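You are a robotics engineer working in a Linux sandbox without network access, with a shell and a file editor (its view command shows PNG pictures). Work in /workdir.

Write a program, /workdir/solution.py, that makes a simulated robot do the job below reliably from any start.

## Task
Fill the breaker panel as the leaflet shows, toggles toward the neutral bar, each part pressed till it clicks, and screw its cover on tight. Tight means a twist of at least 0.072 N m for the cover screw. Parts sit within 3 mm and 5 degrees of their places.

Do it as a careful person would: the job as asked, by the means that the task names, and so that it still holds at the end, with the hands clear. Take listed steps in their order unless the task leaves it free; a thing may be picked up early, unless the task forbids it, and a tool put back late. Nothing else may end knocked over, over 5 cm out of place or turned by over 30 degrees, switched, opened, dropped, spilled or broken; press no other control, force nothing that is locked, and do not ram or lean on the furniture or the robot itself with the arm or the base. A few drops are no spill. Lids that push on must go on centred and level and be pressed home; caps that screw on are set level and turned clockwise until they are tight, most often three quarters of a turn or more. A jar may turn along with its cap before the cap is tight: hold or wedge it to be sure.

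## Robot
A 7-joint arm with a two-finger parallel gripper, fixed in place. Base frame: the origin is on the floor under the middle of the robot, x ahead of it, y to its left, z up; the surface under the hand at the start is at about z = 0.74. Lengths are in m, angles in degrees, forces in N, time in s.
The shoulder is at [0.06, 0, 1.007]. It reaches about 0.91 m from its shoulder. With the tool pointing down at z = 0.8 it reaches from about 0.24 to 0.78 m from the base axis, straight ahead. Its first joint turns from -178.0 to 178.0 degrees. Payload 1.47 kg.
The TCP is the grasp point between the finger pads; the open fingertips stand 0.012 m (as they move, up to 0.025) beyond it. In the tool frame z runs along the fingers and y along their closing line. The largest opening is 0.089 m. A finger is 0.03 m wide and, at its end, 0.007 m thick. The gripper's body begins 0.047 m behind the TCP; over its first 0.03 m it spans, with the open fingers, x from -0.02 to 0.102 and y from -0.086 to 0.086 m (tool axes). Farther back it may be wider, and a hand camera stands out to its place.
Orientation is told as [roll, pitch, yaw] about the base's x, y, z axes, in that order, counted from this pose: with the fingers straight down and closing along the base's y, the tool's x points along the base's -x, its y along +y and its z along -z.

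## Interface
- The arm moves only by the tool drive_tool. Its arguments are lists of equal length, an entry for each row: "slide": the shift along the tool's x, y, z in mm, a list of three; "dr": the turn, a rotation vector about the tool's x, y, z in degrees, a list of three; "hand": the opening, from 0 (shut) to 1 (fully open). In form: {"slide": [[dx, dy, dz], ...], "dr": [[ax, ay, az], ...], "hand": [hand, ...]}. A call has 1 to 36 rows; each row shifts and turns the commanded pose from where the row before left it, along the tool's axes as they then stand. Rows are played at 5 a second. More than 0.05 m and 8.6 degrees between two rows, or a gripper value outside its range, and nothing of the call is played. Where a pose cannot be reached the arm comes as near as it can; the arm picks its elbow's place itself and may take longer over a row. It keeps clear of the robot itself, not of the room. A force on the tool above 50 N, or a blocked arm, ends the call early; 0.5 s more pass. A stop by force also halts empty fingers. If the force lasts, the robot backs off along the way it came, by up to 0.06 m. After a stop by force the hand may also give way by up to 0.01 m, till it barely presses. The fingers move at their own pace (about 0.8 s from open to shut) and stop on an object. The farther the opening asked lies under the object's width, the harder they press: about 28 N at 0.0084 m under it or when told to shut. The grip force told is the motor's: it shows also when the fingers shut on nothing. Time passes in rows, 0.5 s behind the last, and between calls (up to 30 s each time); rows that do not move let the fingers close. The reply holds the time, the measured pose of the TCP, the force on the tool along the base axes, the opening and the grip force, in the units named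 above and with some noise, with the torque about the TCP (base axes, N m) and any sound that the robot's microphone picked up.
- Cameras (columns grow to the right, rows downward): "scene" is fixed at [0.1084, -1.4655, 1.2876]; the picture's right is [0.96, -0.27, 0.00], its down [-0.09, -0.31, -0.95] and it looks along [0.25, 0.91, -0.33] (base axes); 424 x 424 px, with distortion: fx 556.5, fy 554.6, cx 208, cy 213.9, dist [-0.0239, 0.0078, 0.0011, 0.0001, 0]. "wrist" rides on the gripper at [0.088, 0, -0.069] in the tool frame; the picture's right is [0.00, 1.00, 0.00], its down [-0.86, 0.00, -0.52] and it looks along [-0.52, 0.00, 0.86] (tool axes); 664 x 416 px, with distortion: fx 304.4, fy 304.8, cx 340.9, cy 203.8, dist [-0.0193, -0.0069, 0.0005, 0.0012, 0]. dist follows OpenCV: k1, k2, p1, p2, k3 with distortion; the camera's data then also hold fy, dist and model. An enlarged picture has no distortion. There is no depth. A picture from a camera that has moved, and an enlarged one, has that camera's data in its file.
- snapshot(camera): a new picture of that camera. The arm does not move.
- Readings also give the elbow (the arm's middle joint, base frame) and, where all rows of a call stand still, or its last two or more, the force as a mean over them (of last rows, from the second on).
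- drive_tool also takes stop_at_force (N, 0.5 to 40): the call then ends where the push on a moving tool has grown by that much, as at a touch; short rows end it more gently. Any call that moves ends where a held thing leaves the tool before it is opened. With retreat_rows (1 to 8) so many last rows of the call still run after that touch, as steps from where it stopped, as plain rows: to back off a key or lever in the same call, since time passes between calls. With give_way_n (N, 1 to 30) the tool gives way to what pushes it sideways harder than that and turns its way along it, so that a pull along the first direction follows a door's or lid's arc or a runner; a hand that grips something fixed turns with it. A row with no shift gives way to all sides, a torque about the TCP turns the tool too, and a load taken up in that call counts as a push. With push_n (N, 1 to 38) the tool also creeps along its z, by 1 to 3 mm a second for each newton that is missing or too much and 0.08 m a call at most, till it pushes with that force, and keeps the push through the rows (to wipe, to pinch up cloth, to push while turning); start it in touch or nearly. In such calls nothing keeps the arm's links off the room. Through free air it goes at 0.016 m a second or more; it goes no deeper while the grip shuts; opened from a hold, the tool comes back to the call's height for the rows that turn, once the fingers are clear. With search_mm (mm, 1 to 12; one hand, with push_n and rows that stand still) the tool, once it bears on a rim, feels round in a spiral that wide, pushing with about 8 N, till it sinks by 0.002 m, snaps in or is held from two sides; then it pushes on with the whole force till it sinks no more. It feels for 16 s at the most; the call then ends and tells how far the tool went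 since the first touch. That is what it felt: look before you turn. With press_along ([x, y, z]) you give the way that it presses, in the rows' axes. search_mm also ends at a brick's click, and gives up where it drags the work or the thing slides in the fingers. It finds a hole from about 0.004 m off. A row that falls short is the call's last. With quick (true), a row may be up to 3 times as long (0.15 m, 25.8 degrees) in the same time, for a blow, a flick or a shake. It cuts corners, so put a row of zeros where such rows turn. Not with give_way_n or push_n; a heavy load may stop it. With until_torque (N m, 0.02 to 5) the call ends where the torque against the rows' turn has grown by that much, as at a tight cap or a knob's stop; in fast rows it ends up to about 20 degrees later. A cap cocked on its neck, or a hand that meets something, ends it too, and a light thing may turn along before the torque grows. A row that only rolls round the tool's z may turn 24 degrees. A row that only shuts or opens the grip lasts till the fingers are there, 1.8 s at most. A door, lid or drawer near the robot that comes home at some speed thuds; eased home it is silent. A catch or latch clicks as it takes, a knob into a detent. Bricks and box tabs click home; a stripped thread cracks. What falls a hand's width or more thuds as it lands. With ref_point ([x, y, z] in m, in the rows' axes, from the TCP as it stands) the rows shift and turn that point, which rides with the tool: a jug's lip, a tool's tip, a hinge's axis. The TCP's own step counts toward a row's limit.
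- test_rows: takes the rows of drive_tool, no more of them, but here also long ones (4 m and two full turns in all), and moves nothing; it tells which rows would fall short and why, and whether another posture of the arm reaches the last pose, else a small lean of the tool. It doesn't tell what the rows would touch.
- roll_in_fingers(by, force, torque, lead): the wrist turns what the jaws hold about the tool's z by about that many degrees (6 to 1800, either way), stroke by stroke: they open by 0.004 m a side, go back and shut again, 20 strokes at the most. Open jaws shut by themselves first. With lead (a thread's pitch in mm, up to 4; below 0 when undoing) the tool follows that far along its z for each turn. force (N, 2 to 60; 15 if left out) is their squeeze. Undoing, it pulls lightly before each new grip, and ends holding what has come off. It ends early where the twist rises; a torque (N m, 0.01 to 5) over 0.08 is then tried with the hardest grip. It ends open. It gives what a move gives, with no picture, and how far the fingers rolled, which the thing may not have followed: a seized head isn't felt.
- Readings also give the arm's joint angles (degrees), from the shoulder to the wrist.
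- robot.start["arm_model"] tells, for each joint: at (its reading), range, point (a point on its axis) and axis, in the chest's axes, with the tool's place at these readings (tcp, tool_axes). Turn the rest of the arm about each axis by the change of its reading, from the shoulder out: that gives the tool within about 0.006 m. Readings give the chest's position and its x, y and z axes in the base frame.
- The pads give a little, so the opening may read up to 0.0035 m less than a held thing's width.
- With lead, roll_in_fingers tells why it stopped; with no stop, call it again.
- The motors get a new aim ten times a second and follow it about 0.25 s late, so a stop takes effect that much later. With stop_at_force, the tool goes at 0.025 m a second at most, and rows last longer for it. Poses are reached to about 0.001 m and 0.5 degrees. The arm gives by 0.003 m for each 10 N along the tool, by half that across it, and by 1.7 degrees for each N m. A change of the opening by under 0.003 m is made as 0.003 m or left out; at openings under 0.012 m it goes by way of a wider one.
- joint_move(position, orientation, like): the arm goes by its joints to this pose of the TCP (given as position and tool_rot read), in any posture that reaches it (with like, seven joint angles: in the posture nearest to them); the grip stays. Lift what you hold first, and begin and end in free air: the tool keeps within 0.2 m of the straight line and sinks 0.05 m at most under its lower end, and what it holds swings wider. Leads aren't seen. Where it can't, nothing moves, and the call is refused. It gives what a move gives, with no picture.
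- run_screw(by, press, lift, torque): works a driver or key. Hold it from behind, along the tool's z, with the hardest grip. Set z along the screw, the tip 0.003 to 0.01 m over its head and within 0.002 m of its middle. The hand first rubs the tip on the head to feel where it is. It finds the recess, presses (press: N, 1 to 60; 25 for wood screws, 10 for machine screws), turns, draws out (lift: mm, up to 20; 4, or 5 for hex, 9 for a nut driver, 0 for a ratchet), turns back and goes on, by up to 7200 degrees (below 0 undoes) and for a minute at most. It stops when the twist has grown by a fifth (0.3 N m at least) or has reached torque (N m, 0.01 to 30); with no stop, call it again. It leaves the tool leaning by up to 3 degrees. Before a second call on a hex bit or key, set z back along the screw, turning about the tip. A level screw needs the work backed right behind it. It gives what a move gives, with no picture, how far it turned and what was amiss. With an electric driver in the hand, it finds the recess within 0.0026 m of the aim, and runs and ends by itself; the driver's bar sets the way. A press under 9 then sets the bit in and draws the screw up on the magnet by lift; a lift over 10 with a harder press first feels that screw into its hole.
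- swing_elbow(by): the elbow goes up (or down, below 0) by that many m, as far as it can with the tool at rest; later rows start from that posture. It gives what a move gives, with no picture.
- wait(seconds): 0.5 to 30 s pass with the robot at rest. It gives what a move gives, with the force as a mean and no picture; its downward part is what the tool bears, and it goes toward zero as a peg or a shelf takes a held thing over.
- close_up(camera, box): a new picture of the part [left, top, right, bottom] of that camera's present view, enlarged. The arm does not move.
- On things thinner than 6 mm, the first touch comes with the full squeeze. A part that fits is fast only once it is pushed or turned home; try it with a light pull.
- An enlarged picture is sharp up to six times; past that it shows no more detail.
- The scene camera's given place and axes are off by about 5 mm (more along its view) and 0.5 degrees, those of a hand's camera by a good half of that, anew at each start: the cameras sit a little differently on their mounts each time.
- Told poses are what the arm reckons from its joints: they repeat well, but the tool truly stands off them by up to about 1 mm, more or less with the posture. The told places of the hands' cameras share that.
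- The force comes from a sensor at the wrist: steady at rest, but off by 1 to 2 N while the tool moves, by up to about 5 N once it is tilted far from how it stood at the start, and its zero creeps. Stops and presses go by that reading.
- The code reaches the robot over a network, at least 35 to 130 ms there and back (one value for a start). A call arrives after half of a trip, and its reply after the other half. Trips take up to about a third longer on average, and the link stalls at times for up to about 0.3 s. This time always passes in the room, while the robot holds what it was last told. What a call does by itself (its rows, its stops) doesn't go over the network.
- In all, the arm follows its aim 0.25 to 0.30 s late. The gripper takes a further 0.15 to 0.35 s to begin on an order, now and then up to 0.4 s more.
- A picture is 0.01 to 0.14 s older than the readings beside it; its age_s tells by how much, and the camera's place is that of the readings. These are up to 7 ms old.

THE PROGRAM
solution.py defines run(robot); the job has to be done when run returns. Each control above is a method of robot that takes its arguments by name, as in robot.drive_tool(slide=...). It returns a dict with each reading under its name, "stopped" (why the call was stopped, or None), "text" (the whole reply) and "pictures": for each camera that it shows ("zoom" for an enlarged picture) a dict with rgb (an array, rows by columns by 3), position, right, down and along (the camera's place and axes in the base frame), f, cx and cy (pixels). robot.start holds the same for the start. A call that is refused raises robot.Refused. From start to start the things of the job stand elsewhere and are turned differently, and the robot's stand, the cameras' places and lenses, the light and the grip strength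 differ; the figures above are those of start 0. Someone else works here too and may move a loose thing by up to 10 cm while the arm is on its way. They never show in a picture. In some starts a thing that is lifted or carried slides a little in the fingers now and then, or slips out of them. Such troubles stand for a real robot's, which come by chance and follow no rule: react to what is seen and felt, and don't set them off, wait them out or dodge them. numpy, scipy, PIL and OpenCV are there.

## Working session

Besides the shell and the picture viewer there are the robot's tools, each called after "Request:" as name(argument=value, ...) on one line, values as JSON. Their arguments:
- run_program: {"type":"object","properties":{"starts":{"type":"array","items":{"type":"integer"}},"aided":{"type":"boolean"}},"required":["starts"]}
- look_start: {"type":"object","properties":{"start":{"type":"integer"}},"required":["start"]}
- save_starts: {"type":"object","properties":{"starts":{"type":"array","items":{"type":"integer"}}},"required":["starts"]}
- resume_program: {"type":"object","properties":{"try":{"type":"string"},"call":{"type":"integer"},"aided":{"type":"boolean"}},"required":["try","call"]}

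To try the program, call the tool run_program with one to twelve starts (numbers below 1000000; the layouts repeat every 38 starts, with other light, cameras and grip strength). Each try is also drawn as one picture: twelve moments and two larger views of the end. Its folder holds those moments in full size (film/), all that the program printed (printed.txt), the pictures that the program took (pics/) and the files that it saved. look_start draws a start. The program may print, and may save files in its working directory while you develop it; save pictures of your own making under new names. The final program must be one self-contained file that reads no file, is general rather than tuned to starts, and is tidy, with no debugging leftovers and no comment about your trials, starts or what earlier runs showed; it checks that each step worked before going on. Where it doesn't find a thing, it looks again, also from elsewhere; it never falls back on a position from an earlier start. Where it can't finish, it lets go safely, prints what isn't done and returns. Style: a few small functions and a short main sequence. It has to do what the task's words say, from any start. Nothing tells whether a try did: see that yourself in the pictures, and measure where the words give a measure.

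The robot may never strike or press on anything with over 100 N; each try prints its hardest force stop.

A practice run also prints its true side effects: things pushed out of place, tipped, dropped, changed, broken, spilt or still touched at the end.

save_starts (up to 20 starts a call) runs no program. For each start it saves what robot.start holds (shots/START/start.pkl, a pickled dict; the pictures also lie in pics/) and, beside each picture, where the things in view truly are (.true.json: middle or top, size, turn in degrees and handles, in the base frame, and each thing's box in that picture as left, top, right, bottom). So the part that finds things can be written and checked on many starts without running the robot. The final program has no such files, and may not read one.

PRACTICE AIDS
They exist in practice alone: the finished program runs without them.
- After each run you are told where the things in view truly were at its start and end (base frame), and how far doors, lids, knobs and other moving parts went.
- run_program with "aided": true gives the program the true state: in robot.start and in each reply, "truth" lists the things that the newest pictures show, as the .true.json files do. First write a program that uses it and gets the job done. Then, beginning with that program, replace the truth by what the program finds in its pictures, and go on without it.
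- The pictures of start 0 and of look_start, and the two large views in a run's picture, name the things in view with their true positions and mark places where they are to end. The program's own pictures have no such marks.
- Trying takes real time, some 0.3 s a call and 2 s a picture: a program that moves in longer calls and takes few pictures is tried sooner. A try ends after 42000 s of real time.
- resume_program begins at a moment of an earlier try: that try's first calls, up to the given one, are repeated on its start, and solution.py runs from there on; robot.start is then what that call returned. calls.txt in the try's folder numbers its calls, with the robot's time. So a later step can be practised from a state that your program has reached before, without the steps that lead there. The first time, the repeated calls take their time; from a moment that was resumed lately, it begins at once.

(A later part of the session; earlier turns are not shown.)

```bash
cd /workdir && cat build.sh && wc -l src/*.py && diff -rq src /tmp/src_064; ls runs | tail -15
```

```text
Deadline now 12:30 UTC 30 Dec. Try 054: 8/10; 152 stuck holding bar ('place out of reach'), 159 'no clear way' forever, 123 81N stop
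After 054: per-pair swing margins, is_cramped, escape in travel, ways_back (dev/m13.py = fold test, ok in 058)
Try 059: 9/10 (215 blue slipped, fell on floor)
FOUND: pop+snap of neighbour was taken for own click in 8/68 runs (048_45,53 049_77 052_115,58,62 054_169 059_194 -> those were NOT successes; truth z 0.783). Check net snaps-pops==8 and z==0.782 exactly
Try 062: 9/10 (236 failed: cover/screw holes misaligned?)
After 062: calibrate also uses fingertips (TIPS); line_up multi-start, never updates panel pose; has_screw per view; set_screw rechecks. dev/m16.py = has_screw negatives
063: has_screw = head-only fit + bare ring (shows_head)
#!/bin/sh
# build.sh [extra files]: concatenates src/*.py and the extras into solution.py
cat src/*.py "$@" > solution.py
python3 -m py_compile solution.py
   109 src/a_geom.py
   240 src/b_shapes.py
   517 src/c_vision.py
    93 src/cc_stray.py
   253 src/d_arm.py
   196 src/e_bench.py
   381 src/f_handling.py
   260 src/g_job.py
  2049 total
062_start236
063_start228
063_start229
063_start233
063_start234
064_start208
064_start231
064_start235
064_start236
064_start237
064_start238
064_start239
064_start240
064_start241
064_start242
```

```bash
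cd /workdir && cat src/a_geom.py src/b_shapes.py
```

```text
"""Fills a breaker panel as its leaflet shows and screws the cover on.

Lengths are in millimetres, angles in degrees; a pose is a 4x4 matrix in the base frame.
"""
import collections
import contextlib
import functools
import itertools

import cv2
import numpy as np
from scipy import ndimage
from scipy.optimize import least_squares
from scipy.spatial import ConvexHull
from scipy.spatial.transform import Rotation

TABLE = 740.0
UP = np.array([0.0, 0.0, 1.0])


class Trouble(Exception):
    """A step did not work."""


# ---------------------------------------------------------------- geometry

def unit(v):
    return np.asarray(v, float) / np.linalg.norm(v)


def cross(a, b):
    return a[..., [1, 2, 0]] * b[..., [2, 0, 1]] - a[..., [2, 0, 1]] * b[..., [1, 2, 0]]


def shift(x=0.0, y=0.0, z=0.0):
    T = np.eye(4)
    T[:3, 3] = x, y, z
    return T


def turn(x=0.0, y=0.0, z=0.0):
    """The pose turned by a rotation vector."""
    T = np.eye(4)
    T[:3, :3] = cv2.Rodrigues(np.radians([float(x), float(y), float(z)]))[0]
    return T


def motion(six):
    return shift(*six[:3]) @ turn(*six[3:])


def frame(origin, y, z):
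    """The pose at origin with its z axis along z and its y axis nearest to y."""
    T = shift(*origin)
    T[:3, 2] = unit(z)
    T[:3, 0] = unit(np.cross(y, z))
    T[:3, 1] = np.cross(T[:3, 2], T[:3, 0])
    return T


def inv(T):
    return np.linalg.inv(T)


def at(T, points):
    return np.asarray(points, float) @ T[:3, :3].T + T[:3, 3]


def rotvec(T):
    return np.degrees(Rotation.from_matrix(T[:3, :3]).as_rotvec())


def heading(v):
    return np.degrees(np.arctan2(v[1], v[0]))


def gap(A, B):
    """Distance and angle between two poses."""
    return np.linalg.norm(A[:3, 3] - B[:3, 3]), np.linalg.norm(rotvec(inv(A) @ B))


def spun(pose, angle):
    """The pose turned about the upright through its origin."""
    return shift(*pose[:3, 3]) @ turn(z=angle) @ shift(*-pose[:3, 3]) @ pose


def attitude(pose):
    """The turn of a pose without its shift."""
    return shift(*-pose[:3, 3]) @ pose


def upright(pose):
    """A tool's pose tilted till it points straight down."""
    return frame(pose[:3, 3], pose[:3, 1], -UP)


def between(A, B, step=40.0, spin=0.0):
    """Poses on the straight way from A (left out) to B; spin is the part of the turn that is about the upright."""
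    rest, way = rotvec(inv(A) @ spun(B, -spin)), B[:3, 3] - A[:3, 3]
    n = max(1, int(np.ceil(max(np.linalg.norm(way) / step, np.hypot(np.linalg.norm(rest), spin) / 7.8))))
    return [spun(shift(*way * k / n) @ A @ turn(*rest * k / n), spin * k / n) for k in range(1, n + 1)]


DOWN = turn(y=180)


def tip_reach(width):
    """How far the fingertips stand beyond the TCP at an opening."""
    return np.sqrt(55.0 ** 2 - (width / 2 - 9.0) ** 2) - 30.0


# ---------------------------------------------------------------- shapes

def pieces(lines, length):
    """Cuts lines into pieces; gives their middles, half lengths as vectors and line numbers."""
    way = lines[:, 1] - lines[:, 0]
    count = np.ceil(np.linalg.norm(way, axis=1) / length).astype(int)
    line = np.repeat(np.arange(len(lines)), count)
    part = (np.concatenate([np.arange(n) for n in count]) + 0.5) / count[line]
    return lines[line, 0] + way[line] * part[:, None], way[line] / count[line, None] / 2, line


class Solid:
    """A convex body with its face planes and its edges."""

    def __init__(self, corners, dark=False):
        self.corners, self.dark = np.array(corners, float), dark
        hull = ConvexHull(self.corners)
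        self.planes = np.unique(hull.equations.round(5), axis=0)
        self.faces, self.outward = self.corners[hull.simplices], hull.equations[:, :3]
        ends, normals = [], []
        for i, neighbours in enumerate(hull.neighbors):
            for k, j in enumerate(neighbours):
                if j > i and hull.equations[i, :3] @ hull.equations[j, :3] < 0.9999:
                    ends.append(self.corners[np.delete(hull.simplices[i], k)])
                    normals.append(hull.equations[[i, j], :3])
        self.ends, self.normals = np.array(ends), np.array(normals)
        spacing = 6 if np.ptp(self.corners, axis=0).max() > 31 else 2.5
        self.points = np.vstack([self.corners, pieces(self.ends, spacing)[0]])


class Shape:
    """Solids, and the lines to look for if these are not the solids' own edges."""

    def __init__(self, solids, lines=None):
        self.solids, self.lines = solids, None if lines is None else np.array(lines, float)
        self.corners = np.vstack([s.corners for s in solids])
        self.middle = (self.corners.min(0) + self.corners.max(0)) / 2
        self.radius = np.linalg.norm(self.corners - self.middle, axis=1).max()
        self.planes = np.vstack([s.planes for s in solids])
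        self.firsts = np.cumsum([0] + [len(s.planes) for s in solids[:-1]])
        self.ends = np.vstack([s.ends for s in solids])
        self.normals = np.vstack([s.normals for s in solids])
        self.points = np.vstack([s.points for s in solids])

    def distance(self, points):
        """How far each point lies outside, at least."""
        heights = points @ self.planes[:, :3].T + self.planes[:, 3]
        return np.maximum.reduceat(heights, self.firsts, axis=1).min(1)

    def screen(self, points, eye):
        """At what share of its way to the eye each point gets past this shape; 0 if that is not in the way."""
        height = points @ self.planes[:, :3].T + self.planes[:, 3] + 0.25
        rise = (eye - points) @ self.planes[:, :3].T + 1e-9
        enter = np.maximum.reduceat(np.where(rise < 0, -height / rise, 0), self.firsts, axis=1)
        leave = np.minimum.reduceat(np.where(rise > 0, -height / rise, 1), self.firsts, axis=1)
        return np.where(np.maximum(enter, 0) < np.minimum(leave, 1), leave, 0).max(1)

    def skin(self):
        """Places spread evenly over the surface, from the middle; their normals, and which of them are dark."""
        rng = np.random.default_rng(0)
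        faces = np.vstack([s.faces for s in self.solids])
        normals = np.vstack([s.outward for s in self.solids])
        dark = np.concatenate([[s.dark] * len(s.faces) for s in self.solids])
        areas = np.linalg.norm(np.cross(faces[:, 1] - faces[:, 0], faces[:, 2] - faces[:, 0]), axis=1).cumsum()
        face = np.searchsorted(areas, np.linspace(0, areas[-1], 400))
        places = np.einsum("pc,pck->pk", rng.dirichlet([1, 1, 1], len(face)), faces[face])
        bare = self.distance(places + normals[face]) > 0.2
        return places[bare] - self.middle, normals[face][bare], dark[face][bare].astype(int)

    def outline(self, eye):
        """The lines that show from the eye: creases and contours."""
        if self.lines is not None:
            return self.lines
        facing = np.einsum("efk,ek->ef", self.normals, eye - self.ends[:, 0]) > 0
        crease = (self.normals[:, 0] * self.normals[:, 1]).sum(1) < 0.9
        return self.ends[(facing[:, 0] != facing[:, 1]) | (facing[:, 0] & crease)]


def cuboid(x, y, z, dark=False):
    """Each extent is a pair of limits, or one number for as much to either side."""
    return Solid(list(itertools.product(*[(-e, e) if np.isscalar(e) else e for e in (x, y, z)])), dark)


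def ring(radius, z, x=0.0, y=0.0, n=16):
    angles = np.arange(n) * 2 * np.pi / n
    return np.c_[x + radius * np.cos(angles), y + radius * np.sin(angles), np.full(n, z)]


def lathe(*profile, n=16):
    return Solid(np.vstack([ring(radius, z, n=n) for radius, z in profile]))


def loop(corners):
    return list(zip(corners, np.roll(corners, 1, axis=0)))


def rectangle(x, y, z):
    return np.array([[x[0], y[0], z], [x[1], y[0], z], [x[1], y[1], z], [x[0], y[1], z]], float)


# The panel's frame lies on the table under the middle socket: x away from the neutral bar, y along the row.
LEAFLET_ORDER = ("blue", "red", "green", "white", "red", "blue", "red")
SLOTS = 25.4 * np.arange(3, -4, -1)
FLOOR, SOCKET, RIM, LID, POST, TROUGH = 4.7, 6.5, 52.0, 55.0, 109.0, -78.0
CONTACTS = [rectangle((-15, 15), (y - 6, y + 6), SOCKET) for y in SLOTS]
PANEL = Shape(
    [cuboid((-120, -117), 125, (0, RIM)), cuboid((67, 70), 125, (0, RIM)),
     cuboid((-120, 70), (122, 125), (0, RIM)), cuboid((-120, 70), (-125, -122), (0, RIM)),
     cuboid(11, (98, 122), (0, RIM)), cuboid(11, (-122, -98), (0, RIM)),
     cuboid((-120, 70), 125, (0, FLOOR)), cuboid(32, 88.5, (0, SOCKET - 0.1)),
     cuboid((30.2, 32), 88.5, (0, 12.8)), cuboid((-32, -30.2), 88.5, (0, 12.8)),
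     *[cuboid(32, np.clip((y - 2, y + 2), -88.5, 88.5), (0, 12.8)) for y in 25.4 * np.arange(-3.5, 4)],
     cuboid((TROUGH - 9.5, TROUGH + 9.5), 53, (0, 25.4)),
     cuboid((-36, -14), (125, 146), (0, 12)), cuboid((-36, -14), (-146, -125), (0, 12))],
    [line for corners in CONTACTS + [rectangle((-11, 11), (y - 11, y + 11), RIM) for y in (POST, -POST)]
     for line in loop(corners)])

# The cover's frame is the panel's when it is on, lifted to the rim.
LABELS = [rectangle((27.5, 44), (y - 10.7, y + 10.7), 3.1) for y in SLOTS]
HANDLE = -37.0
COVER = Shape(
    [cuboid((-120, -20), 125, (0, 3)), cuboid((20, 70), 125, (0, 3)),
     cuboid(20, (89.7, 125), (0, 3)), cuboid(20, (-125, -89.7), (0, 3)),
     cuboid((HANDLE - 6, HANDLE + 6), 24, (3, 21), dark=True)],
    [line for corners in LABELS + [rectangle((-119.7, 70), (-124.8, 124.8), 3),
                                   rectangle((-20, 20), (-89.7, 89.7), 3)]
     for line in loop(corners)])

# A breaker stands on its frame's origin as in the panel, its toggle toward -x.
BLANK = Shape([cuboid(29.5, 9.3, (0, 6.3), dark=True), cuboid(35.6, 11.9, (6.3, 30), dark=True),
               cuboid(35.6, 11.9, (30, 44.9)),
               Solid(np.vstack([rectangle((-x, x), (-y, y), z)
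                                for x, y, z in ((19, 12.25, 44.9), (19, 12.25, 59.5), (17.5, 10.75, 61))]))])
BREAKER = Shape(BLANK.solids + [Solid([[x + lean, y, z] for x in (-8.3, -2.3) for y in (-5.6, 5.6)
                                       for lean, z in ((0, 61), (-4.1, 70.8))], dark=True)])
ROW = Shape([Solid(at(shift(0, y, SOCKET), solid.corners)) for colour, y in zip(LEAFLET_ORDER, SLOTS)
             for solid in (BLANK if colour == "white" else BREAKER).solids[1:]])
BAR = Shape([cuboid(6, 50, 8)] + [Solid(np.vstack([ring(2.7, z, y=y, n=8) for z in (8, 11)]))
                                  for y in 12.0 * np.arange(-3.5, 4)])
# A screw's frame lies in the middle of its head, the shank along -z.
SCREW = Shape([lathe((4.5, -2), (4.5, 0.8), (3.5, 2)), lathe((1.6, -16), (2.4, -15.2), (2.4, -2))])
LEAFLET = Shape([Solid([[x, y, z] for y in (-210, 210) for x, z in ((0, 0), (153, 265), (158, 265), (193, 0))])],
                loop(np.array([[0, -210, 1], [0, 210, 1], [153, 210, 265], [153, -210, 265]])))

Kind = collections.namedtuple("Kind", "shape colour rests")
UPRIGHT, ON_SIDE, LYING, ON_HEAD = [np.eye(4)], [turn(x=90), turn(x=-90)], turn(y=80), turn(y=180)
KINDS = {"leaflet": Kind(LEAFLET, "white", UPRIGHT), "cover": Kind(COVER, "white", UPRIGHT),
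         **{colour: Kind(BREAKER, colour, UPRIGHT + ON_SIDE) for colour in ("red", "blue", "green")},
         "white": Kind(BLANK, "white", UPRIGHT + ON_SIDE),
         "bar": Kind(BAR, "white", [turn(y=roll) for roll in (0, 90, -90, 180)]),
         "screw": Kind(SCREW, "white", [LYING])}
# The outline of the fully open fingertips, as the wrist camera sees it.
TIP_LINES = np.array([[[-12, 44.5, 11.1], [12, 44.5, 11.1]], [[-14.4, 44.5, 8], [-14.4, 44.5, -22]],
                      [[15, 47.5, 11.2], [15, 51.5, 11.2]], [[15, 52.3, 10], [15, 52.3, -2]],
                      [[15, 53.1, -7], [15, 53.1, -21]]])
TIPS = Shape([cuboid(1, 1, 1)], np.vstack([TIP_LINES, TIP_LINES * [1, -1, 1]]))
WRIST = Shape([lathe((30, -55), (55, -25), (55, 25), (30, 55), n=6)])


@functools.lru_cache(maxsize=None)
def hand_shape(opening):
    """The gripper with its camera and the last link, in the tool frame."""
    half, tip = opening / 2, tip_reach(opening)
    solids = [Solid([[x * s, y, z] for s in (1, -1) for y in (53, -53) for x, z in ((24, -43), (38, -150))]),
              cuboid((-58, -30), 20, (-122, -78)), lathe((45, -150), (45, -295), n=8),
              Solid([[x, y, z] for y in (14, -14) for x, z in ((74, -78), (95, -58), (108, -85), (35, -128))])]
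    for s in (1, -1):
        knuckle = (half, tip - 53), (half + 32, tip - 53)
        links = (*knuckle, (half + 13, tip - 39)), (*knuckle, (56 + 0.74 * half, -33 - 0.66 * half), (50, -92))
        solids += [cuboid(15, sorted((s * half, s * (half + 7))), (tip - 10, tip)),
                   cuboid(15, sorted((s * half, s * (half + 13))), (tip - 50, tip - 10)),
                   *[Solid([[x, s * y, z] for x in (8, -8) for y, z in link]) for link in links]]
    return Shape(solids)


class Thing:
    """A shape at a pose; it is stray if it does not lie flat on the table."""

    def __init__(self, kind, shape, pose, stray=False):
        self.kind, self.shape, self.pose, self.stray = kind, shape, pose, stray

    @property
    def middle(self):
        return at(self.pose, self.shape.middle)

    @property
    def corners(self):
        return at(self.pose, self.shape.corners)

    @property
    def lowest(self):
        return self.corners[:, 2].min()

    def moved(self, by):
        return Thing(self.kind, self.shape, by @ self.pose)

    def nudged(self, six, axes=np.eye(4)):
        """The thing shifted along the axes and turned about them at its middle."""
        pivot = shift(*self.middle - axes[:3, 3]) @ axes
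        return self.moved(pivot @ motion(six) @ inv(pivot))

    def turned(self, angle):
        return self.nudged((0, 0, 0, 0, 0, angle))


def resting(kind, rest, place):
    """A thing that lies turned by rest, its middle over the place."""
    shape = KINDS[kind].shape
    lowest = np.r_[at(rest, shape.middle)[:2], at(rest, shape.corners)[:, 2].min()]
    return Thing(kind, shape, shift(*place - lowest) @ rest)


def hand_at(pose, opening):
    return Thing("hand", hand_shape(round(opening)), pose)


def hidden(points, eye, things):
    """Which of the points have one of the things between them and the eye."""
    screens = [thing.shape.screen(at(inv(thing.pose), points), at(inv(thing.pose), eye)) for thing in things]
    return sum(screens, np.zeros(len(points))) > 0


def gaps(mover, obstacles, enough=30.0):
    """The gap between a thing and each of the obstacles, and last the table, if it is less than enough."""
    points, found = at(mover.pose, mover.shape.points), np.full(len(obstacles) + 1, float(enough))
    for n, other in enumerate(obstacles):
        near = np.linalg.norm(points - other.middle, axis=1) < other.shape.radius + enough
        if near.any():
            found[n] = min(other.shape.distance(at(inv(other.pose), points[near])).min(),
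                           mover.shape.distance(at(inv(mover.pose) @ other.pose, other.shape.corners)).min())
    found[-1] = points[:, 2].min() - TABLE
    return np.minimum(found, enough)


def clearance(mover, obstacles, enough=30.0, table=True):
    """The least of these gaps."""
    return gaps(mover, obstacles, enough)[:len(obstacles) + table].min(initial=enough)
```

```bash
cd /workdir && cat src/c_vision.py
```

```text
# ---------------------------------------------------------------- pictures

def ramp(values, none, full):
    return np.clip((values - none) / (full - none), 0, 1)


def blurred(image, spread):
    return cv2.GaussianBlur(image, (0, 0), spread)


def without_lines(image, length):
    """What stands out over the rows and columns of an image that run on for that length."""
    opened = [cv2.morphologyEx(image, cv2.MORPH_OPEN, np.ones(size, np.uint8)) for size in ((1, length), (length, 1))]
    return image - np.maximum(*opened)


def told_pose(picture):
    return frame(np.multiply(picture["position"], 1000), picture["down"], picture["along"])


class View:
    """A picture of the wrist camera; fix corrects the camera's told place."""

    def __init__(self, picture, fix, hand):
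        self.told, self.fix, self.hand = told_pose(picture), fix, hand
        self.f, self.centre = picture["f"], np.array([picture["cx"], picture["cy"]])
        self.rgb = np.ascontiguousarray(picture["rgb"])
        self.size = np.array(self.rgb.shape[1::-1])

    def smooth(self):
        return blurred(np.float32(self.rgb), 0.9)

    def light(self):
        return blurred((np.float32(self.rgb) / 255) ** 2, 0.9)

    @property
    def pose(self):
        return self.told @ self.fix

    @property
    def eye(self):
        return self.pose[:3, 3]

    def pixels(self, points):
        p = at(inv(self.pose), points)
        return p[..., :2] / np.maximum(p[..., 2:], 1) * self.f + self.centre

    def ground(self, pixels, z):
        """Where the rays through the pixels meet the level z."""
        flat = (np.asarray(pixels, float) - self.centre) / self.f
        rays = np.concatenate([flat, np.ones_like(flat[..., :1])], -1) @ self.pose[:3, :3].T
        return self.eye + rays * (z - self.eye[2]) / np.minimum(rays[..., 2:], -1e-3)

    def scale(self, points):
        """Pixels to a millimetre there."""
        return self.f / at(inv(self.pose), points)[..., 2]

    def cover(self, things, margin=0, above=0):
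        """Mask of the pixels that the things take up, without their parts that end under a level."""
        mask = np.zeros(self.rgb.shape[:2], np.uint8)
        for thing in things:
            for solid in thing.shape.solids:
                points = at(thing.pose, solid.points)
                points = points[at(inv(self.pose), points)[:, 2] > 12]
                if len(points) and points[:, 2].max() > above:
                    hull = cv2.convexHull(self.pixels(points).round().astype(np.int32))
                    cv2.fillConvexPoly(mask, hull, 1)
                    if margin:
                        cv2.polylines(mask, [hull], True, 1, 1 + int(2 * margin * self.scale(points).min()))
        return mask > 0

    def free(self):
        """Mask of the pixels that the fingers leave free."""
        return ~self.cover([self.hand], 1.5)

    def tones(self):
        """For each colour a picture of how surely a pixel has it, judged against the table's wood."""
        red, green, blue = np.log(self.smooth + 12).transpose(2, 0, 1)
        wood = (np.abs(red - green - 0.2) < 0.12) & (np.abs(green - blue - 0.35) < 0.16)
        wood_red, wood_yellow = (np.median(c[wood]) if wood.mean() > 0.1 else usual
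                                 for c, usual in ((red - green, 0.18), (green - blue, 0.3)))
        redder, yellower = red - green - wood_red, green - blue - wood_yellow
        light = green - np.percentile(green[self.free], 85)
        tones = {"red": ramp(redder, 0.15, 0.3) * ramp(yellower - 0.4 * redder, -0.05, -0.15),
                 "blue": ramp(yellower, -0.45, -0.6),
                 "green": ramp(redder, -0.35, -0.5) * ramp(yellower, -0.3, -0.15)}
        plain = np.clip(1 - sum(tones.values()), 0, 1)
        grey = ramp(yellower, -0.1, -0.17) * plain
        tones["dark"] = np.maximum(grey * ramp(light, -0.4, -0.6), plain * ramp(light, -1.1, -1.4))
        tones["white"] = grey * ramp(light, -0.7, -0.45)
        tones["wood"] = np.clip(1 - sum(tones.values()), 0, 1)
        return {name: tone * self.free for name, tone in tones.items()}

    def sample(self, image, pixels):
        grid = np.asarray(pixels, np.float32)
        flat = grid.reshape(len(grid), -1, 2)
        values = cv2.remap(np.asarray(image, np.float32), flat, None, cv2.INTER_LINEAR)
        return values.reshape(grid.shape[:-1] + np.shape(image)[2:])

    def sees(self, points, things=()):
        if not len(points):
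            return np.zeros(0, bool)
        seen = self.sample(self.free, self.pixels(points)) > 0.99
        return seen & ~hidden(points.reshape(-1, 3), self.eye, things).reshape(seen.shape)


def edge_pieces(view, thing, others):
    """The visible pieces of a thing's outline, in its own frame."""
    lines = thing.shape.outline(at(inv(thing.pose), view.eye))
    middles, halves, _ = pieces(lines, 7)
    seen = view.sees(at(thing.pose, middles), [thing, *others])
    return middles[seen], halves[seen]


def edges_near(view, middles, halves, span):
    """The edge within span of each piece: its pixel, the direction across it, and its strength up to 1."""
    pixels = view.pixels(middles)
    along = view.pixels(middles + halves) - pixels
    across = along[:, ::-1] * [1, -1] / (np.linalg.norm(along, axis=1, keepdims=True) + 1e-9)
    scale = view.scale(middles.mean(0))
    stride = max(0.5, scale / 8)
    count = int(np.ceil(span * scale / stride))
    offsets = np.arange(-count - 3, count + 4) * stride
    grid = (pixels[:, None, None] + along[:, None, None] * np.linspace(-0.8, 0.8, 7)[:, None]
            + across[:, None, None] * offsets[:, None, None])
    colours = view.sample(view.light, grid).mean(2)
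    step = np.linalg.norm(colours[:, 4:] - colours[:, :-4], axis=2)
    low, peak, high = step[:, :-2], step[:, 1:-1], step[:, 2:]
    contrast = (peak >= np.maximum(low, high)) * peak / (colours[:, 3:-3].mean(2) + 0.02)
    places = offsets[3:-3] + stride * np.clip((high - low) / (4 * peak - 2 * low - 2 * high + 1e-9), -0.5, 0.5)
    best = np.arange(len(pixels)), (np.sqrt(contrast) * np.exp(-0.5 * (places / offsets[-2]) ** 2)).argmax(1)
    return pixels + across * places[best][:, None], across, ramp(contrast[best], 0, 0.45)


def edge_quality(views, thing, others=(), span=0.8):
    """The share of a thing's visible outline that the pictures bear out."""
    shares = []
    for view in views:
        middles, halves = edge_pieces(view, thing, others)
        if len(middles) >= 6:
            shares += list(edges_near(view, at(thing.pose, middles), halves @ thing.pose[:3, :3].T, span)[2])
    return np.mean(shares) if shares else 0.0


def fit(thing, views, slack, others=(), spans=(4, 2, 1), axes=np.eye(4)):
    """Moves a thing till its outline lies on the pictures' edges, and tells how well it does.

    slack tells how far it may shift along and turn about the axes.
    """
    slack, first = np.array(slack, float), thing.moved(np.eye(4))
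    loose, x = np.nonzero(slack)[0], np.zeros(6)

    def apply(values):
        x[loose] = values
        thing.pose = first.nudged(x, axes).pose

    def misfit(values):
        apply(values)
        parts = [((view.pixels(at(thing.pose, middles)) - found) * across).sum(1) * weight
                 for view, middles, found, across, weight in matches]
        return np.concatenate(parts + [values / slack[loose]])

    for span in spans:
        matches = []
        for view in views:
            middles, halves = edge_pieces(view, thing, others)
            if len(middles) >= 6:
                found, across, strength = edges_near(view, at(thing.pose, middles), halves @ thing.pose[:3, :3].T, span)
                matches.append((view, middles, found, across, strength / view.scale(thing.middle) / (0.3 * span)))
        apply(least_squares(misfit, x[loose], loss="cauchy", x_scale=slack[loose], max_nfev=15).x)
    return edge_quality(views, thing, others)


def refit(thing, views, slack, others=(), axes=np.eye(4)):
    """Like fit, from several first guesses; the farther it moves the thing, the better that has to fit."""
    best, most = thing, -1.0
    for steps in itertools.product(*[(0, -1, 1) if extent > 2 else (0,) for extent in slack]):
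        guess = thing.nudged(np.multiply(steps, slack), axes)
        fit(guess, views, slack, others, (2, 1, 0.6), axes)
        score = edge_quality(views, guess, others, 0.5) - 0.006 * np.hypot(*gap(guess.pose, thing.pose))
        if score > most:
            best, most = guess, score
    thing.pose = best.pose
    return edge_quality(views, thing, others)


ON_TABLE = (10, 10, 0, 0, 0, 10)


def likeness_at(view, thing, maps, zoom, reach):
    """Slides a drawing of the thing over the maps; gives the best likeness and the shift in pixels."""
    eye = at(inv(thing.pose), view.eye)
    pad = int(np.clip(1.5 * thing.shape.radius * view.scale(thing.middle) * zoom, 8, 80)) + 4
    corner = (view.pixels(thing.middle) * zoom).round().astype(int) - pad
    drawing = np.zeros((2 * pad + 1, 2 * pad + 1, 2), np.float32)
    for solid in sorted(thing.shape.solids, key=lambda s: -np.linalg.norm(s.corners.mean(0) - eye)):
        outline = (view.pixels(at(thing.pose, solid.corners)) * zoom - corner) * 16
        cv2.fillConvexPoly(drawing, cv2.convexHull(outline.astype(np.int32)), (not solid.dark, solid.dark), shift=4)
    halo = cv2.dilate(drawing.max(2), np.ones((7, 7)))[..., None]
    side = 2 * (pad + reach) + 1
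    window = cv2.warpAffine(maps, np.c_[np.eye(2), reach - corner], (side, side))
    scores = (cv2.matchTemplate(window, drawing, cv2.TM_CCORR)
              - cv2.matchTemplate(np.maximum(window, 0), halo - drawing, cv2.TM_CCORR) * 0.6)
    _, best, _, where = cv2.minMaxLoc(scores / (drawing.sum() + 1))
    return best, (np.array(where) - reach) / zoom


def match(view, guess, mask, reach, headings):
    """Turns a guess by each of the headings and slides it; gives the thing that fits best, and its likeness."""
    zoom = min(1.0, 28 / guess.shape.radius / view.scale(guess.middle))
    maps = (1.4 * np.dstack([view.tones[KINDS[guess.kind].colour], view.tones["dark"]]) - 0.4) * mask[..., None]
    maps = cv2.warpAffine(blurred(maps, 0.4 / zoom), np.eye(2, 3) * zoom,
                          (view.size * zoom).astype(int))
    guesses = [guess.turned(angle) for angle in headings]
    for keep, step in ((4, 4), (2, 2), (1, 0)):
        found = []
        for thing in guesses:
            likeness, offset = likeness_at(view, thing, maps, zoom, int(reach * view.scale(guess.middle) * zoom) + 2)
            middle = view.ground(view.pixels(thing.middle) + offset, thing.middle[2])
            found.append((thing.moved(shift(*middle - thing.middle)), likeness))
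        found, reach = sorted(found, key=lambda pair: -pair[1])[:keep], reach / 3
        guesses = [thing.turned(side * step) for thing, _ in found for side in (-1, 0, 1)]
    return found[0]


def blobs(view, mask, least, height=12):
    """Patches of the mask of at least so many square millimetres at a height: their areas and places on the table."""
    _, _, stats, middles = cv2.connectedComponentsWithStats(mask.astype(np.uint8))
    for area, middle in zip(stats[1:, cv2.CC_STAT_AREA], middles[1:]):
        place = view.ground(middle, TABLE + height)
        if area >= least * view.scale(place) ** 2:
            yield area / view.scale(place) ** 2, place - height * UP


def spot(views, kind, others, table, near=None, least=1.6):
    """The best thing of a kind that the views show on the table among the others, or None."""
    shape, colour, rests = KINDS[kind]
    masks = [view.free & view.cover([table]) & ~view.cover(others, 2) for view in views]
    seeds = [(area, place, view, mask) for view, mask in zip(views, masks)
             for area, place in blobs(view, (view.tones[colour] > 0.5) & mask, shape.radius ** 2 / 10)]
    seeds.sort(key=lambda seed: -seed[0] if near is None else np.linalg.norm(seed[1] - near) - seed[0] / 30)
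    best, most = None, least
    for _, place, view, mask in seeds[:6]:
        for rest in rests:
            thing, likeness = match(view, resting(kind, rest, place), mask, 0.7 * shape.radius, range(0, 360, 12))
            if likeness > 0.2:
                quality = fit(thing, views, ON_TABLE, others, spans=(5, 3, 1.5))
                if likeness + 2 * quality > most and inset(table, thing.middle) > -2:
                    best, most = thing, likeness + 2 * quality
        if most > 2.2:
            break
    return best


def ripple(view, bar):
    """How plainly the view shows the row of studs where the bar has it."""
    ys = np.arange(-48, 48, 0.5)
    points = at(bar.pose, [[[x, y, z] for y in ys] for x in (-2, 0, 2) for z in (9, 10.5)])
    greys = view.sample(np.log(view.smooth + 30), view.pixels(points))
    waves = [np.abs(np.exp(2j * np.pi * ys / pitch) @ greys) / len(ys) for pitch in (12, 6)]
    return np.linalg.norm(waves, axis=(0, 2)).mean()


def rolled_by_studs(view, bar, others):
    """Of the ways that a bar can lie along its line, the one that the view bears out."""
    line = frame([0, 0, 0], bar.pose[:3, 1], UP)
    options = [resting("bar", line @ rest, [*bar.middle[:2], TABLE]) for rest in KINDS["bar"].rests]
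    for option in options:
        fit(option, [view], (4, 4, 0, 0, 0, 2), others)
    return options[np.argmax([ripple(view, option) for option in options[:3]] + [0.06])]


def standing_bar(views, others, table):
    """A bar that stands on its end, or None. Only its top shows bright; its sides mirror the table."""
    tops = [place for view in views
            for area, place in blobs(view, (view.tones["white"] > 0.5) & ~view.cover(others, 2), 130, 100)
            if area < 380 and inset(table, place) > 0]
    bars = [resting("bar", turn(z=angle) @ ON_SIDE[0], place) for place in tops for angle in range(0, 360, 15)]
    qualities = [fit(bar, views, ON_TABLE, others) for bar in bars]
    return bars[np.argmax(qualities)] if max(qualities, default=0) > 0.62 else None


def is_reversed(views, thing, others=()):
    """Whether a thing is a breaker whose dark toggle shows at the other end of its nose."""
    leads, toggle = [], np.array([[x, y, z] for x, z in ((-7.5, 66), (-8.7, 69)) for y in (-2, 0, 2)])
    ends = at(thing.pose, [toggle, toggle * [-1, 1, 1]])
    for view in views:
        seen = view.sees(ends, [Thing("body", BLANK, thing.pose), *others]).all(0)
        shades = view.sample(np.log(view.smooth.max(2) + 20), view.pixels(ends))
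        leads += list((shades[0] - shades[1])[seen])
    return thing.shape is BREAKER and sum(leads) > 0.45 * len(leads)


def leaflet_in(view, panel):
    """The leaflet that stands behind the panel, or None."""
    guesses = [Thing("leaflet", LEAFLET, panel.pose @ shift(x, y) @ turn(z=angle))
               for x in (130, 160, 190, 220) for y in range(-135, 136, 30) for angle in (-8, 0, 8)]
    qualities = [fit(guess, [view], (30, 30, 0, 0, 0, 10), [panel], spans=(20, 12, 6, 3, 1.5)) for guess in guesses]
    return guesses[np.argmax(qualities)] if max(qualities) > 0.6 else None


def table_in(views, panel):
    """The part of the table top that was seen, as the room over it."""
    chart = Chart(panel.pose, (-450, 400), (-750, 750), 4.0)
    wood = chart.draw(views, lambda view: view.tones["wood"])[0] > 0.5
    corners = chart.points[ndimage.binary_opening(wood, np.ones((16, 16)))]
    corners = corners[ConvexHull(corners[:, :2]).vertices]
    return Thing("table", Shape([Solid(np.vstack([corners, corners + 30 * UP]))]), np.eye(4))


def inset(table, points):
    """How far each point lies inside the table's edge."""
    sides = table.shape.planes[np.abs(table.shape.planes[:, 2]) < 0.5]
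    return -(points @ sides[:, :3].T + sides[:, 3]).max(-1)


def clutter_in(views, panel, known, table):
    """Whatever else lies on the table, as rows of blocks that are about as high as they are wide."""
    def busy(view):
        grey = np.log(view.smooth[..., 1] + 40)
        return (np.abs(grey - blurred(grey, 2)) > 0.028) & ~view.cover(known, 8)

    chart = Chart(shift(z=8) @ panel.pose, (-450, 400), (-750, 750), 1.5)
    mask = chart.draw(views, busy)[0] > 0.5
    mask[mask] = inset(table, chart.points[mask]) > 10
    patches, count = ndimage.label(ndimage.binary_closing(mask, np.ones((7, 7))))
    for number in range(1, count + 1):
        points = chart.points[patches == number]
        along = np.linalg.svd(points - points.mean(0), full_matrices=False)[2][0]
        pose = frame([*points.mean(0)[:2], TABLE], along, UP)
        x, y, _ = at(inv(pose), points).T
        if np.ptp(y) > 40 and np.ptp(x) > 14 and len(points) * chart.cell ** 2 > 650:
            slices = [np.abs(y - middle) < 11 for middle in np.arange(y.min() + 10, y.max() + 10, 20)]
            yield Thing("clutter", Shape([cuboid((x[s].min() - 1, x[s].max() + 1), (y[s].min() - 1, y[s].max() + 1),
                                                 (0, np.clip(np.ptp(x[s]), 18, 32))) for s in slices]), pose)


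def specks(chart, views, others, margin, above=0):
    """How much each cell of a chart stands out from the lines and areas around it."""
    total, count = np.zeros(chart.points.shape[:2]), np.zeros(chart.points.shape[:2])
    lines = [np.ones(size, np.uint8) for size in ((1, int(10 / chart.cell) * 2 + 1), (int(10 / chart.cell) * 2 + 1, 1))]
    for view in views:
        pixels = view.pixels(chart.points)
        image = view.sample(np.log(view.smooth[..., 2] + 30), pixels)
        opened = np.maximum(*[cv2.morphologyEx(image, cv2.MORPH_OPEN, line) for line in lines])
        closed = np.minimum(*[cv2.morphologyEx(image, cv2.MORPH_CLOSE, line) for line in lines])
        seen = view.sample(view.free & ~view.cover(others, margin, above), pixels) > 0.99
        total, count = total + seen * (closed - opened), count + seen
    return total / np.maximum(count, 1)


def screws_in(views, panel, known, table):
    """The specks on the table that may be screws, the plainest first."""
    chart = Chart(shift(z=4) @ panel.pose, (-300, 300), (-750, 750), 1.5)
    scores = blurred(specks(chart, views, known, 8), 2)
    peaks = (scores == ndimage.maximum_filter(scores, 11)) & (scores > 0.12)
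    places = chart.points[peaks][np.argsort(-scores[peaks])] - 4 * UP
    return [resting("screw", LYING, place) for place in places[inset(table, places) > 5][:8]]


def screws_on(views, earlier, panel, level, known):
    """The specks over a level of the panel that may be screws: what glints, or what differs from earlier views."""
    chart, total, count = Chart(panel.pose @ shift(z=level + 4), (-118, 69), (-123, 124), 1.0), 0, 0
    for view, old in zip(views, earlier):
        image, was = (v and v.sample(np.log(v.smooth[..., 2] + 60), v.pixels(chart.points)) for v in (view, old))
        seen = view.sees(chart.points, known) & (not old or old.sees(chart.points))
        if old:
            image = np.abs(image - np.clip(image, ndimage.minimum_filter(was, 3), ndimage.maximum_filter(was, 3)))
        total += seen * np.minimum(blurred(without_lines(image, 11), 1.5), 0.25)
        count += seen
    scores = blurred(total / np.maximum(count, 3), 1.5)
    peaks = (scores == ndimage.maximum_filter(scores, 25)) & (scores > 0.08)
    places = chart.points[peaks][np.argsort(-scores[peaks])[:3]] - 4 * UP
    return [Thing("screw", SCREW, resting("screw", LYING, place).pose, stray=True) for place in places]


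def roughness_in(chart, views, known):
    """How much fine detail, other than long lines, the views show at each cell of a chart."""
    total = 0
    for view in views:
        image = view.sample(np.log(view.rgb[..., 2] + 40.0), view.pixels(chart.points))
        rough = blurred(np.abs(blurred(image, 0.7) - blurred(image, 3)), 1.5)
        total += np.sqrt(without_lines(rough, 61)) * view.sees(chart.points, known)
    return np.dstack([total] * 3)


def rough_screws(views, guess, panel, known):
    """Screws that look roughly like what lies or stands near a guess, each with the axes of its heading."""
    ground, white = (rectangle((-14, 14), (-9, 9), 0), (0, 0, 0)), (1, 1, 1)
    lying = [ground, (rectangle((4.5, 9), (-4.8, 4.8), 0), white), (rectangle((-9, 5), (-2.8, 2.8), 0), white)]
    standing = [ground, (ring(5, 0), white)]
    for rise in (0, 3, 7, 12, 17) if guess.stray else (0,):
        level = np.r_[guess.middle[:2], guess.lowest + rise + 4]
        chart = Chart(frame(level, panel.pose[:3, 1], UP), (-27, 27), (-27, 27), 0.33)
        roughness = roughness_in(chart, views, known)
        for rest, patches, headings in ((LYING, lying, range(0, 360, 10)), (ON_HEAD, standing, [0])):
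            pose, likeness = chart.match(roughness, patches, headings)
            axes = frame([0, 0, 0], pose[:3, 1], UP)
            if likeness > 0.6 - 0.2 * guess.stray:
                yield resting("screw", axes @ rest, pose[:3, 3] - 4 * UP), axes


def screw_near(views, guess, panel, known):
    """The screw near a guess whose outline fits best and that neither floats nor sinks in, or None."""
    best, most = None, 0.58 if guess.stray else 0.62
    for screw, axes in rough_screws(views, guess, panel, known):
        lies = screw.pose[2, 2] > -0.5
        quality = refit(screw, views, (1.5, 1.5, 2 * guess.stray, 0, 18 * guess.stray * lies, 6 * lies), known, axes)
        off = clearance(screw, known) * guess.stray
        quality -= 0.02 * abs(off) + 0.06 * max(0, guess.lowest - screw.lowest - 1)
        if quality > most:
            best, most = Thing("screw", SCREW, shift(z=max(0, -off)) @ screw.pose, guess.stray), quality
        if most > 0.83:
            break
    return best


def shows_head(view, pose):
    """Whether a view shows a screw's head near a pose, with no shank lying beside it."""
    round_it = np.log(view.sample(view.smooth[..., 1], view.pixels(at(pose, ring(11.5, -3, n=120)))) + 12)
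    return (np.abs(round_it - np.roll(round_it, 1)).max() < 0.25
            and refit(Thing("screw", Shape(SCREW.solids[:1]), pose), [view], (2.5, 2.5, 0, 0, 0, 0)) > 0.78)


class Chart:
    """A level grid of cells for views from above; rows run along its frame's y, columns along x."""

    def __init__(self, pose, x, y, cell):
        self.pose, self.cell = pose @ shift(x[0], y[0]), cell
        xs, ys = np.meshgrid(np.arange(0, x[1] - x[0], cell), np.arange(0, y[1] - y[0], cell))
        self.points = at(self.pose, np.dstack([xs, ys, 0 * xs]))

    def cells(self, points):
        return at(inv(self.pose), points)[..., :2] / self.cell

    def draw(self, views, image_of):
        """Takes each cell from the view that looks most steeply onto it; also tells which were seen."""
        chart, nearest = None, np.full(self.points.shape[:2], np.inf)
        for view in views:
            pixels = view.pixels(self.points)
            values = view.sample(image_of(view), pixels)
            off = np.linalg.norm((self.points - view.eye)[..., :2], axis=2)
            take = (view.sample(view.free, pixels) > 0.99) & (off < nearest)
            chart = np.zeros_like(values) if chart is None else chart
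            chart[take], nearest[take] = values[take], off[take]
        return chart, np.isfinite(nearest)

    def match(self, image, patches, headings):
        """The pose and likeness where a drawing of coloured patches, the first the largest, fits best."""
        middle, best = patches[0][0].mean(0) * [1, 1, 0], (None, -1.0)
        half = np.ceil(np.ptp(patches[0][0], axis=0)[:2] / 2 / self.cell).astype(int)
        drawing = np.zeros((2 * half[1] + 1, 2 * half[0] + 1, 3), np.float32)
        drawing[:] = patches[0][1]
        for corners, colour in patches[1:]:
            outline = ((corners - middle)[:, :2] / self.cell + half) * 16
            cv2.fillConvexPoly(drawing, outline.round().astype(np.int32), colour, shift=4)
        side = int(np.hypot(*image.shape[:2]))
        for angle in headings:
            warp = cv2.getRotationMatrix2D((image.shape[1] / 2, image.shape[0] / 2), float(angle), 1)
            warp[:, 2] += (side - np.array(image.shape[1::-1])) / 2
            turned = cv2.warpAffine(image, warp, (side, side))
            _, likeness, _, corner = cv2.minMaxLoc(cv2.matchTemplate(turned, drawing, cv2.TM_CCOEFF_NORMED))
            if likeness > best[1]:
                x, y = cv2.invertAffineTransform(warp) @ [*(corner + half), 1] * self.cell
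                best = self.pose @ shift(x, y) @ turn(z=angle) @ shift(*-middle), likeness
        return best


def panel_in(view, near=None):
    """The panel's pose by its row of copper contacts, or None."""
    if near is None:
        chart, headings = Chart(shift(z=TABLE + SOCKET), (100, 850), (-600, 700), 3.0), range(0, 180, 4)
    else:
        chart, headings = Chart(near @ shift(z=SOCKET), (-70, 70), (-135, 135), 1.0), range(-6, 7, 2)
    image, _ = chart.draw([view], lambda v: v.smooth)
    warmth = np.clip(image[..., :1] - image[..., 2:], 0, None).repeat(3, axis=2)
    patches = [(rectangle((-33, 33), (-92, 92), 0), (0, 0, 0))] + [(c, (1, 1, 1)) for c in CONTACTS]
    pose, likeness = chart.match(warmth, patches, headings)
    if likeness < 0.55:
        return None
    strip = Chart(shift(z=RIM), (-114, -76), (-115, 115), 4).points
    return min((shift(z=-SOCKET) @ pose @ turn(z=angle) for angle in ((0, 180) if near is None else (0,))),
               key=lambda way: view.sample(view.tones["wood"], view.pixels(at(way, strip))).mean())


def calibrate(panel, views, whole):
    """Fits the panel's pose and the camera's true place to views of the panel and a whole one with the open fingers.

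    Tells the misfit that is left.
    """
    marks = np.vstack([rectangle((-30, 30), (-85, 85), SOCKET), [[0, POST, RIM], [0, -POST, RIM]]])
    first, sightings = panel.pose, []
    for view in views:
        seen = Thing("panel", PANEL, panel_in(view, first))
        if seen.pose is not None and fit(seen, [view], (5, 5, 8, 1, 1, 2), spans=(3, 2, 1, 0.6)) > 0.85:
            sightings.append((view, panel, marks, view.pixels(at(seen.pose, marks)), 1))
    if len(sightings) < 4:
        return np.inf
    whole.free = np.ones_like(whole.free)
    seen, pads = Thing("tips", TIPS, whole.hand.pose), [[0, 44.5, 5], [0, -44.5, 5]]
    if refit(seen, [whole], (3, 3, 5, 0, 0, 0.3), axes=whole.pose) > 0.8:
        sightings.append((whole, Thing("tips", TIPS, whole.hand.pose), pads, whole.pixels(at(seen.pose, pads)), 2))

    def misfit(x):
        panel.pose = first @ motion([*x[:3], 0, 0, x[3]])
        whole.fix[:] = motion(x[4:])
        parts = [weight * (view.pixels(at(thing.pose, points)) - pixels).ravel() / view.scale(thing.middle)
                 for view, thing, points, pixels, weight in sightings]
        return np.concatenate(parts + [x[2:3], x[4:] / [3.5, 3.5, 6, 0.3, 0.3, 0.3]])

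    return np.sqrt(np.mean(misfit(least_squares(misfit, np.zeros(10)).x) ** 2))
```

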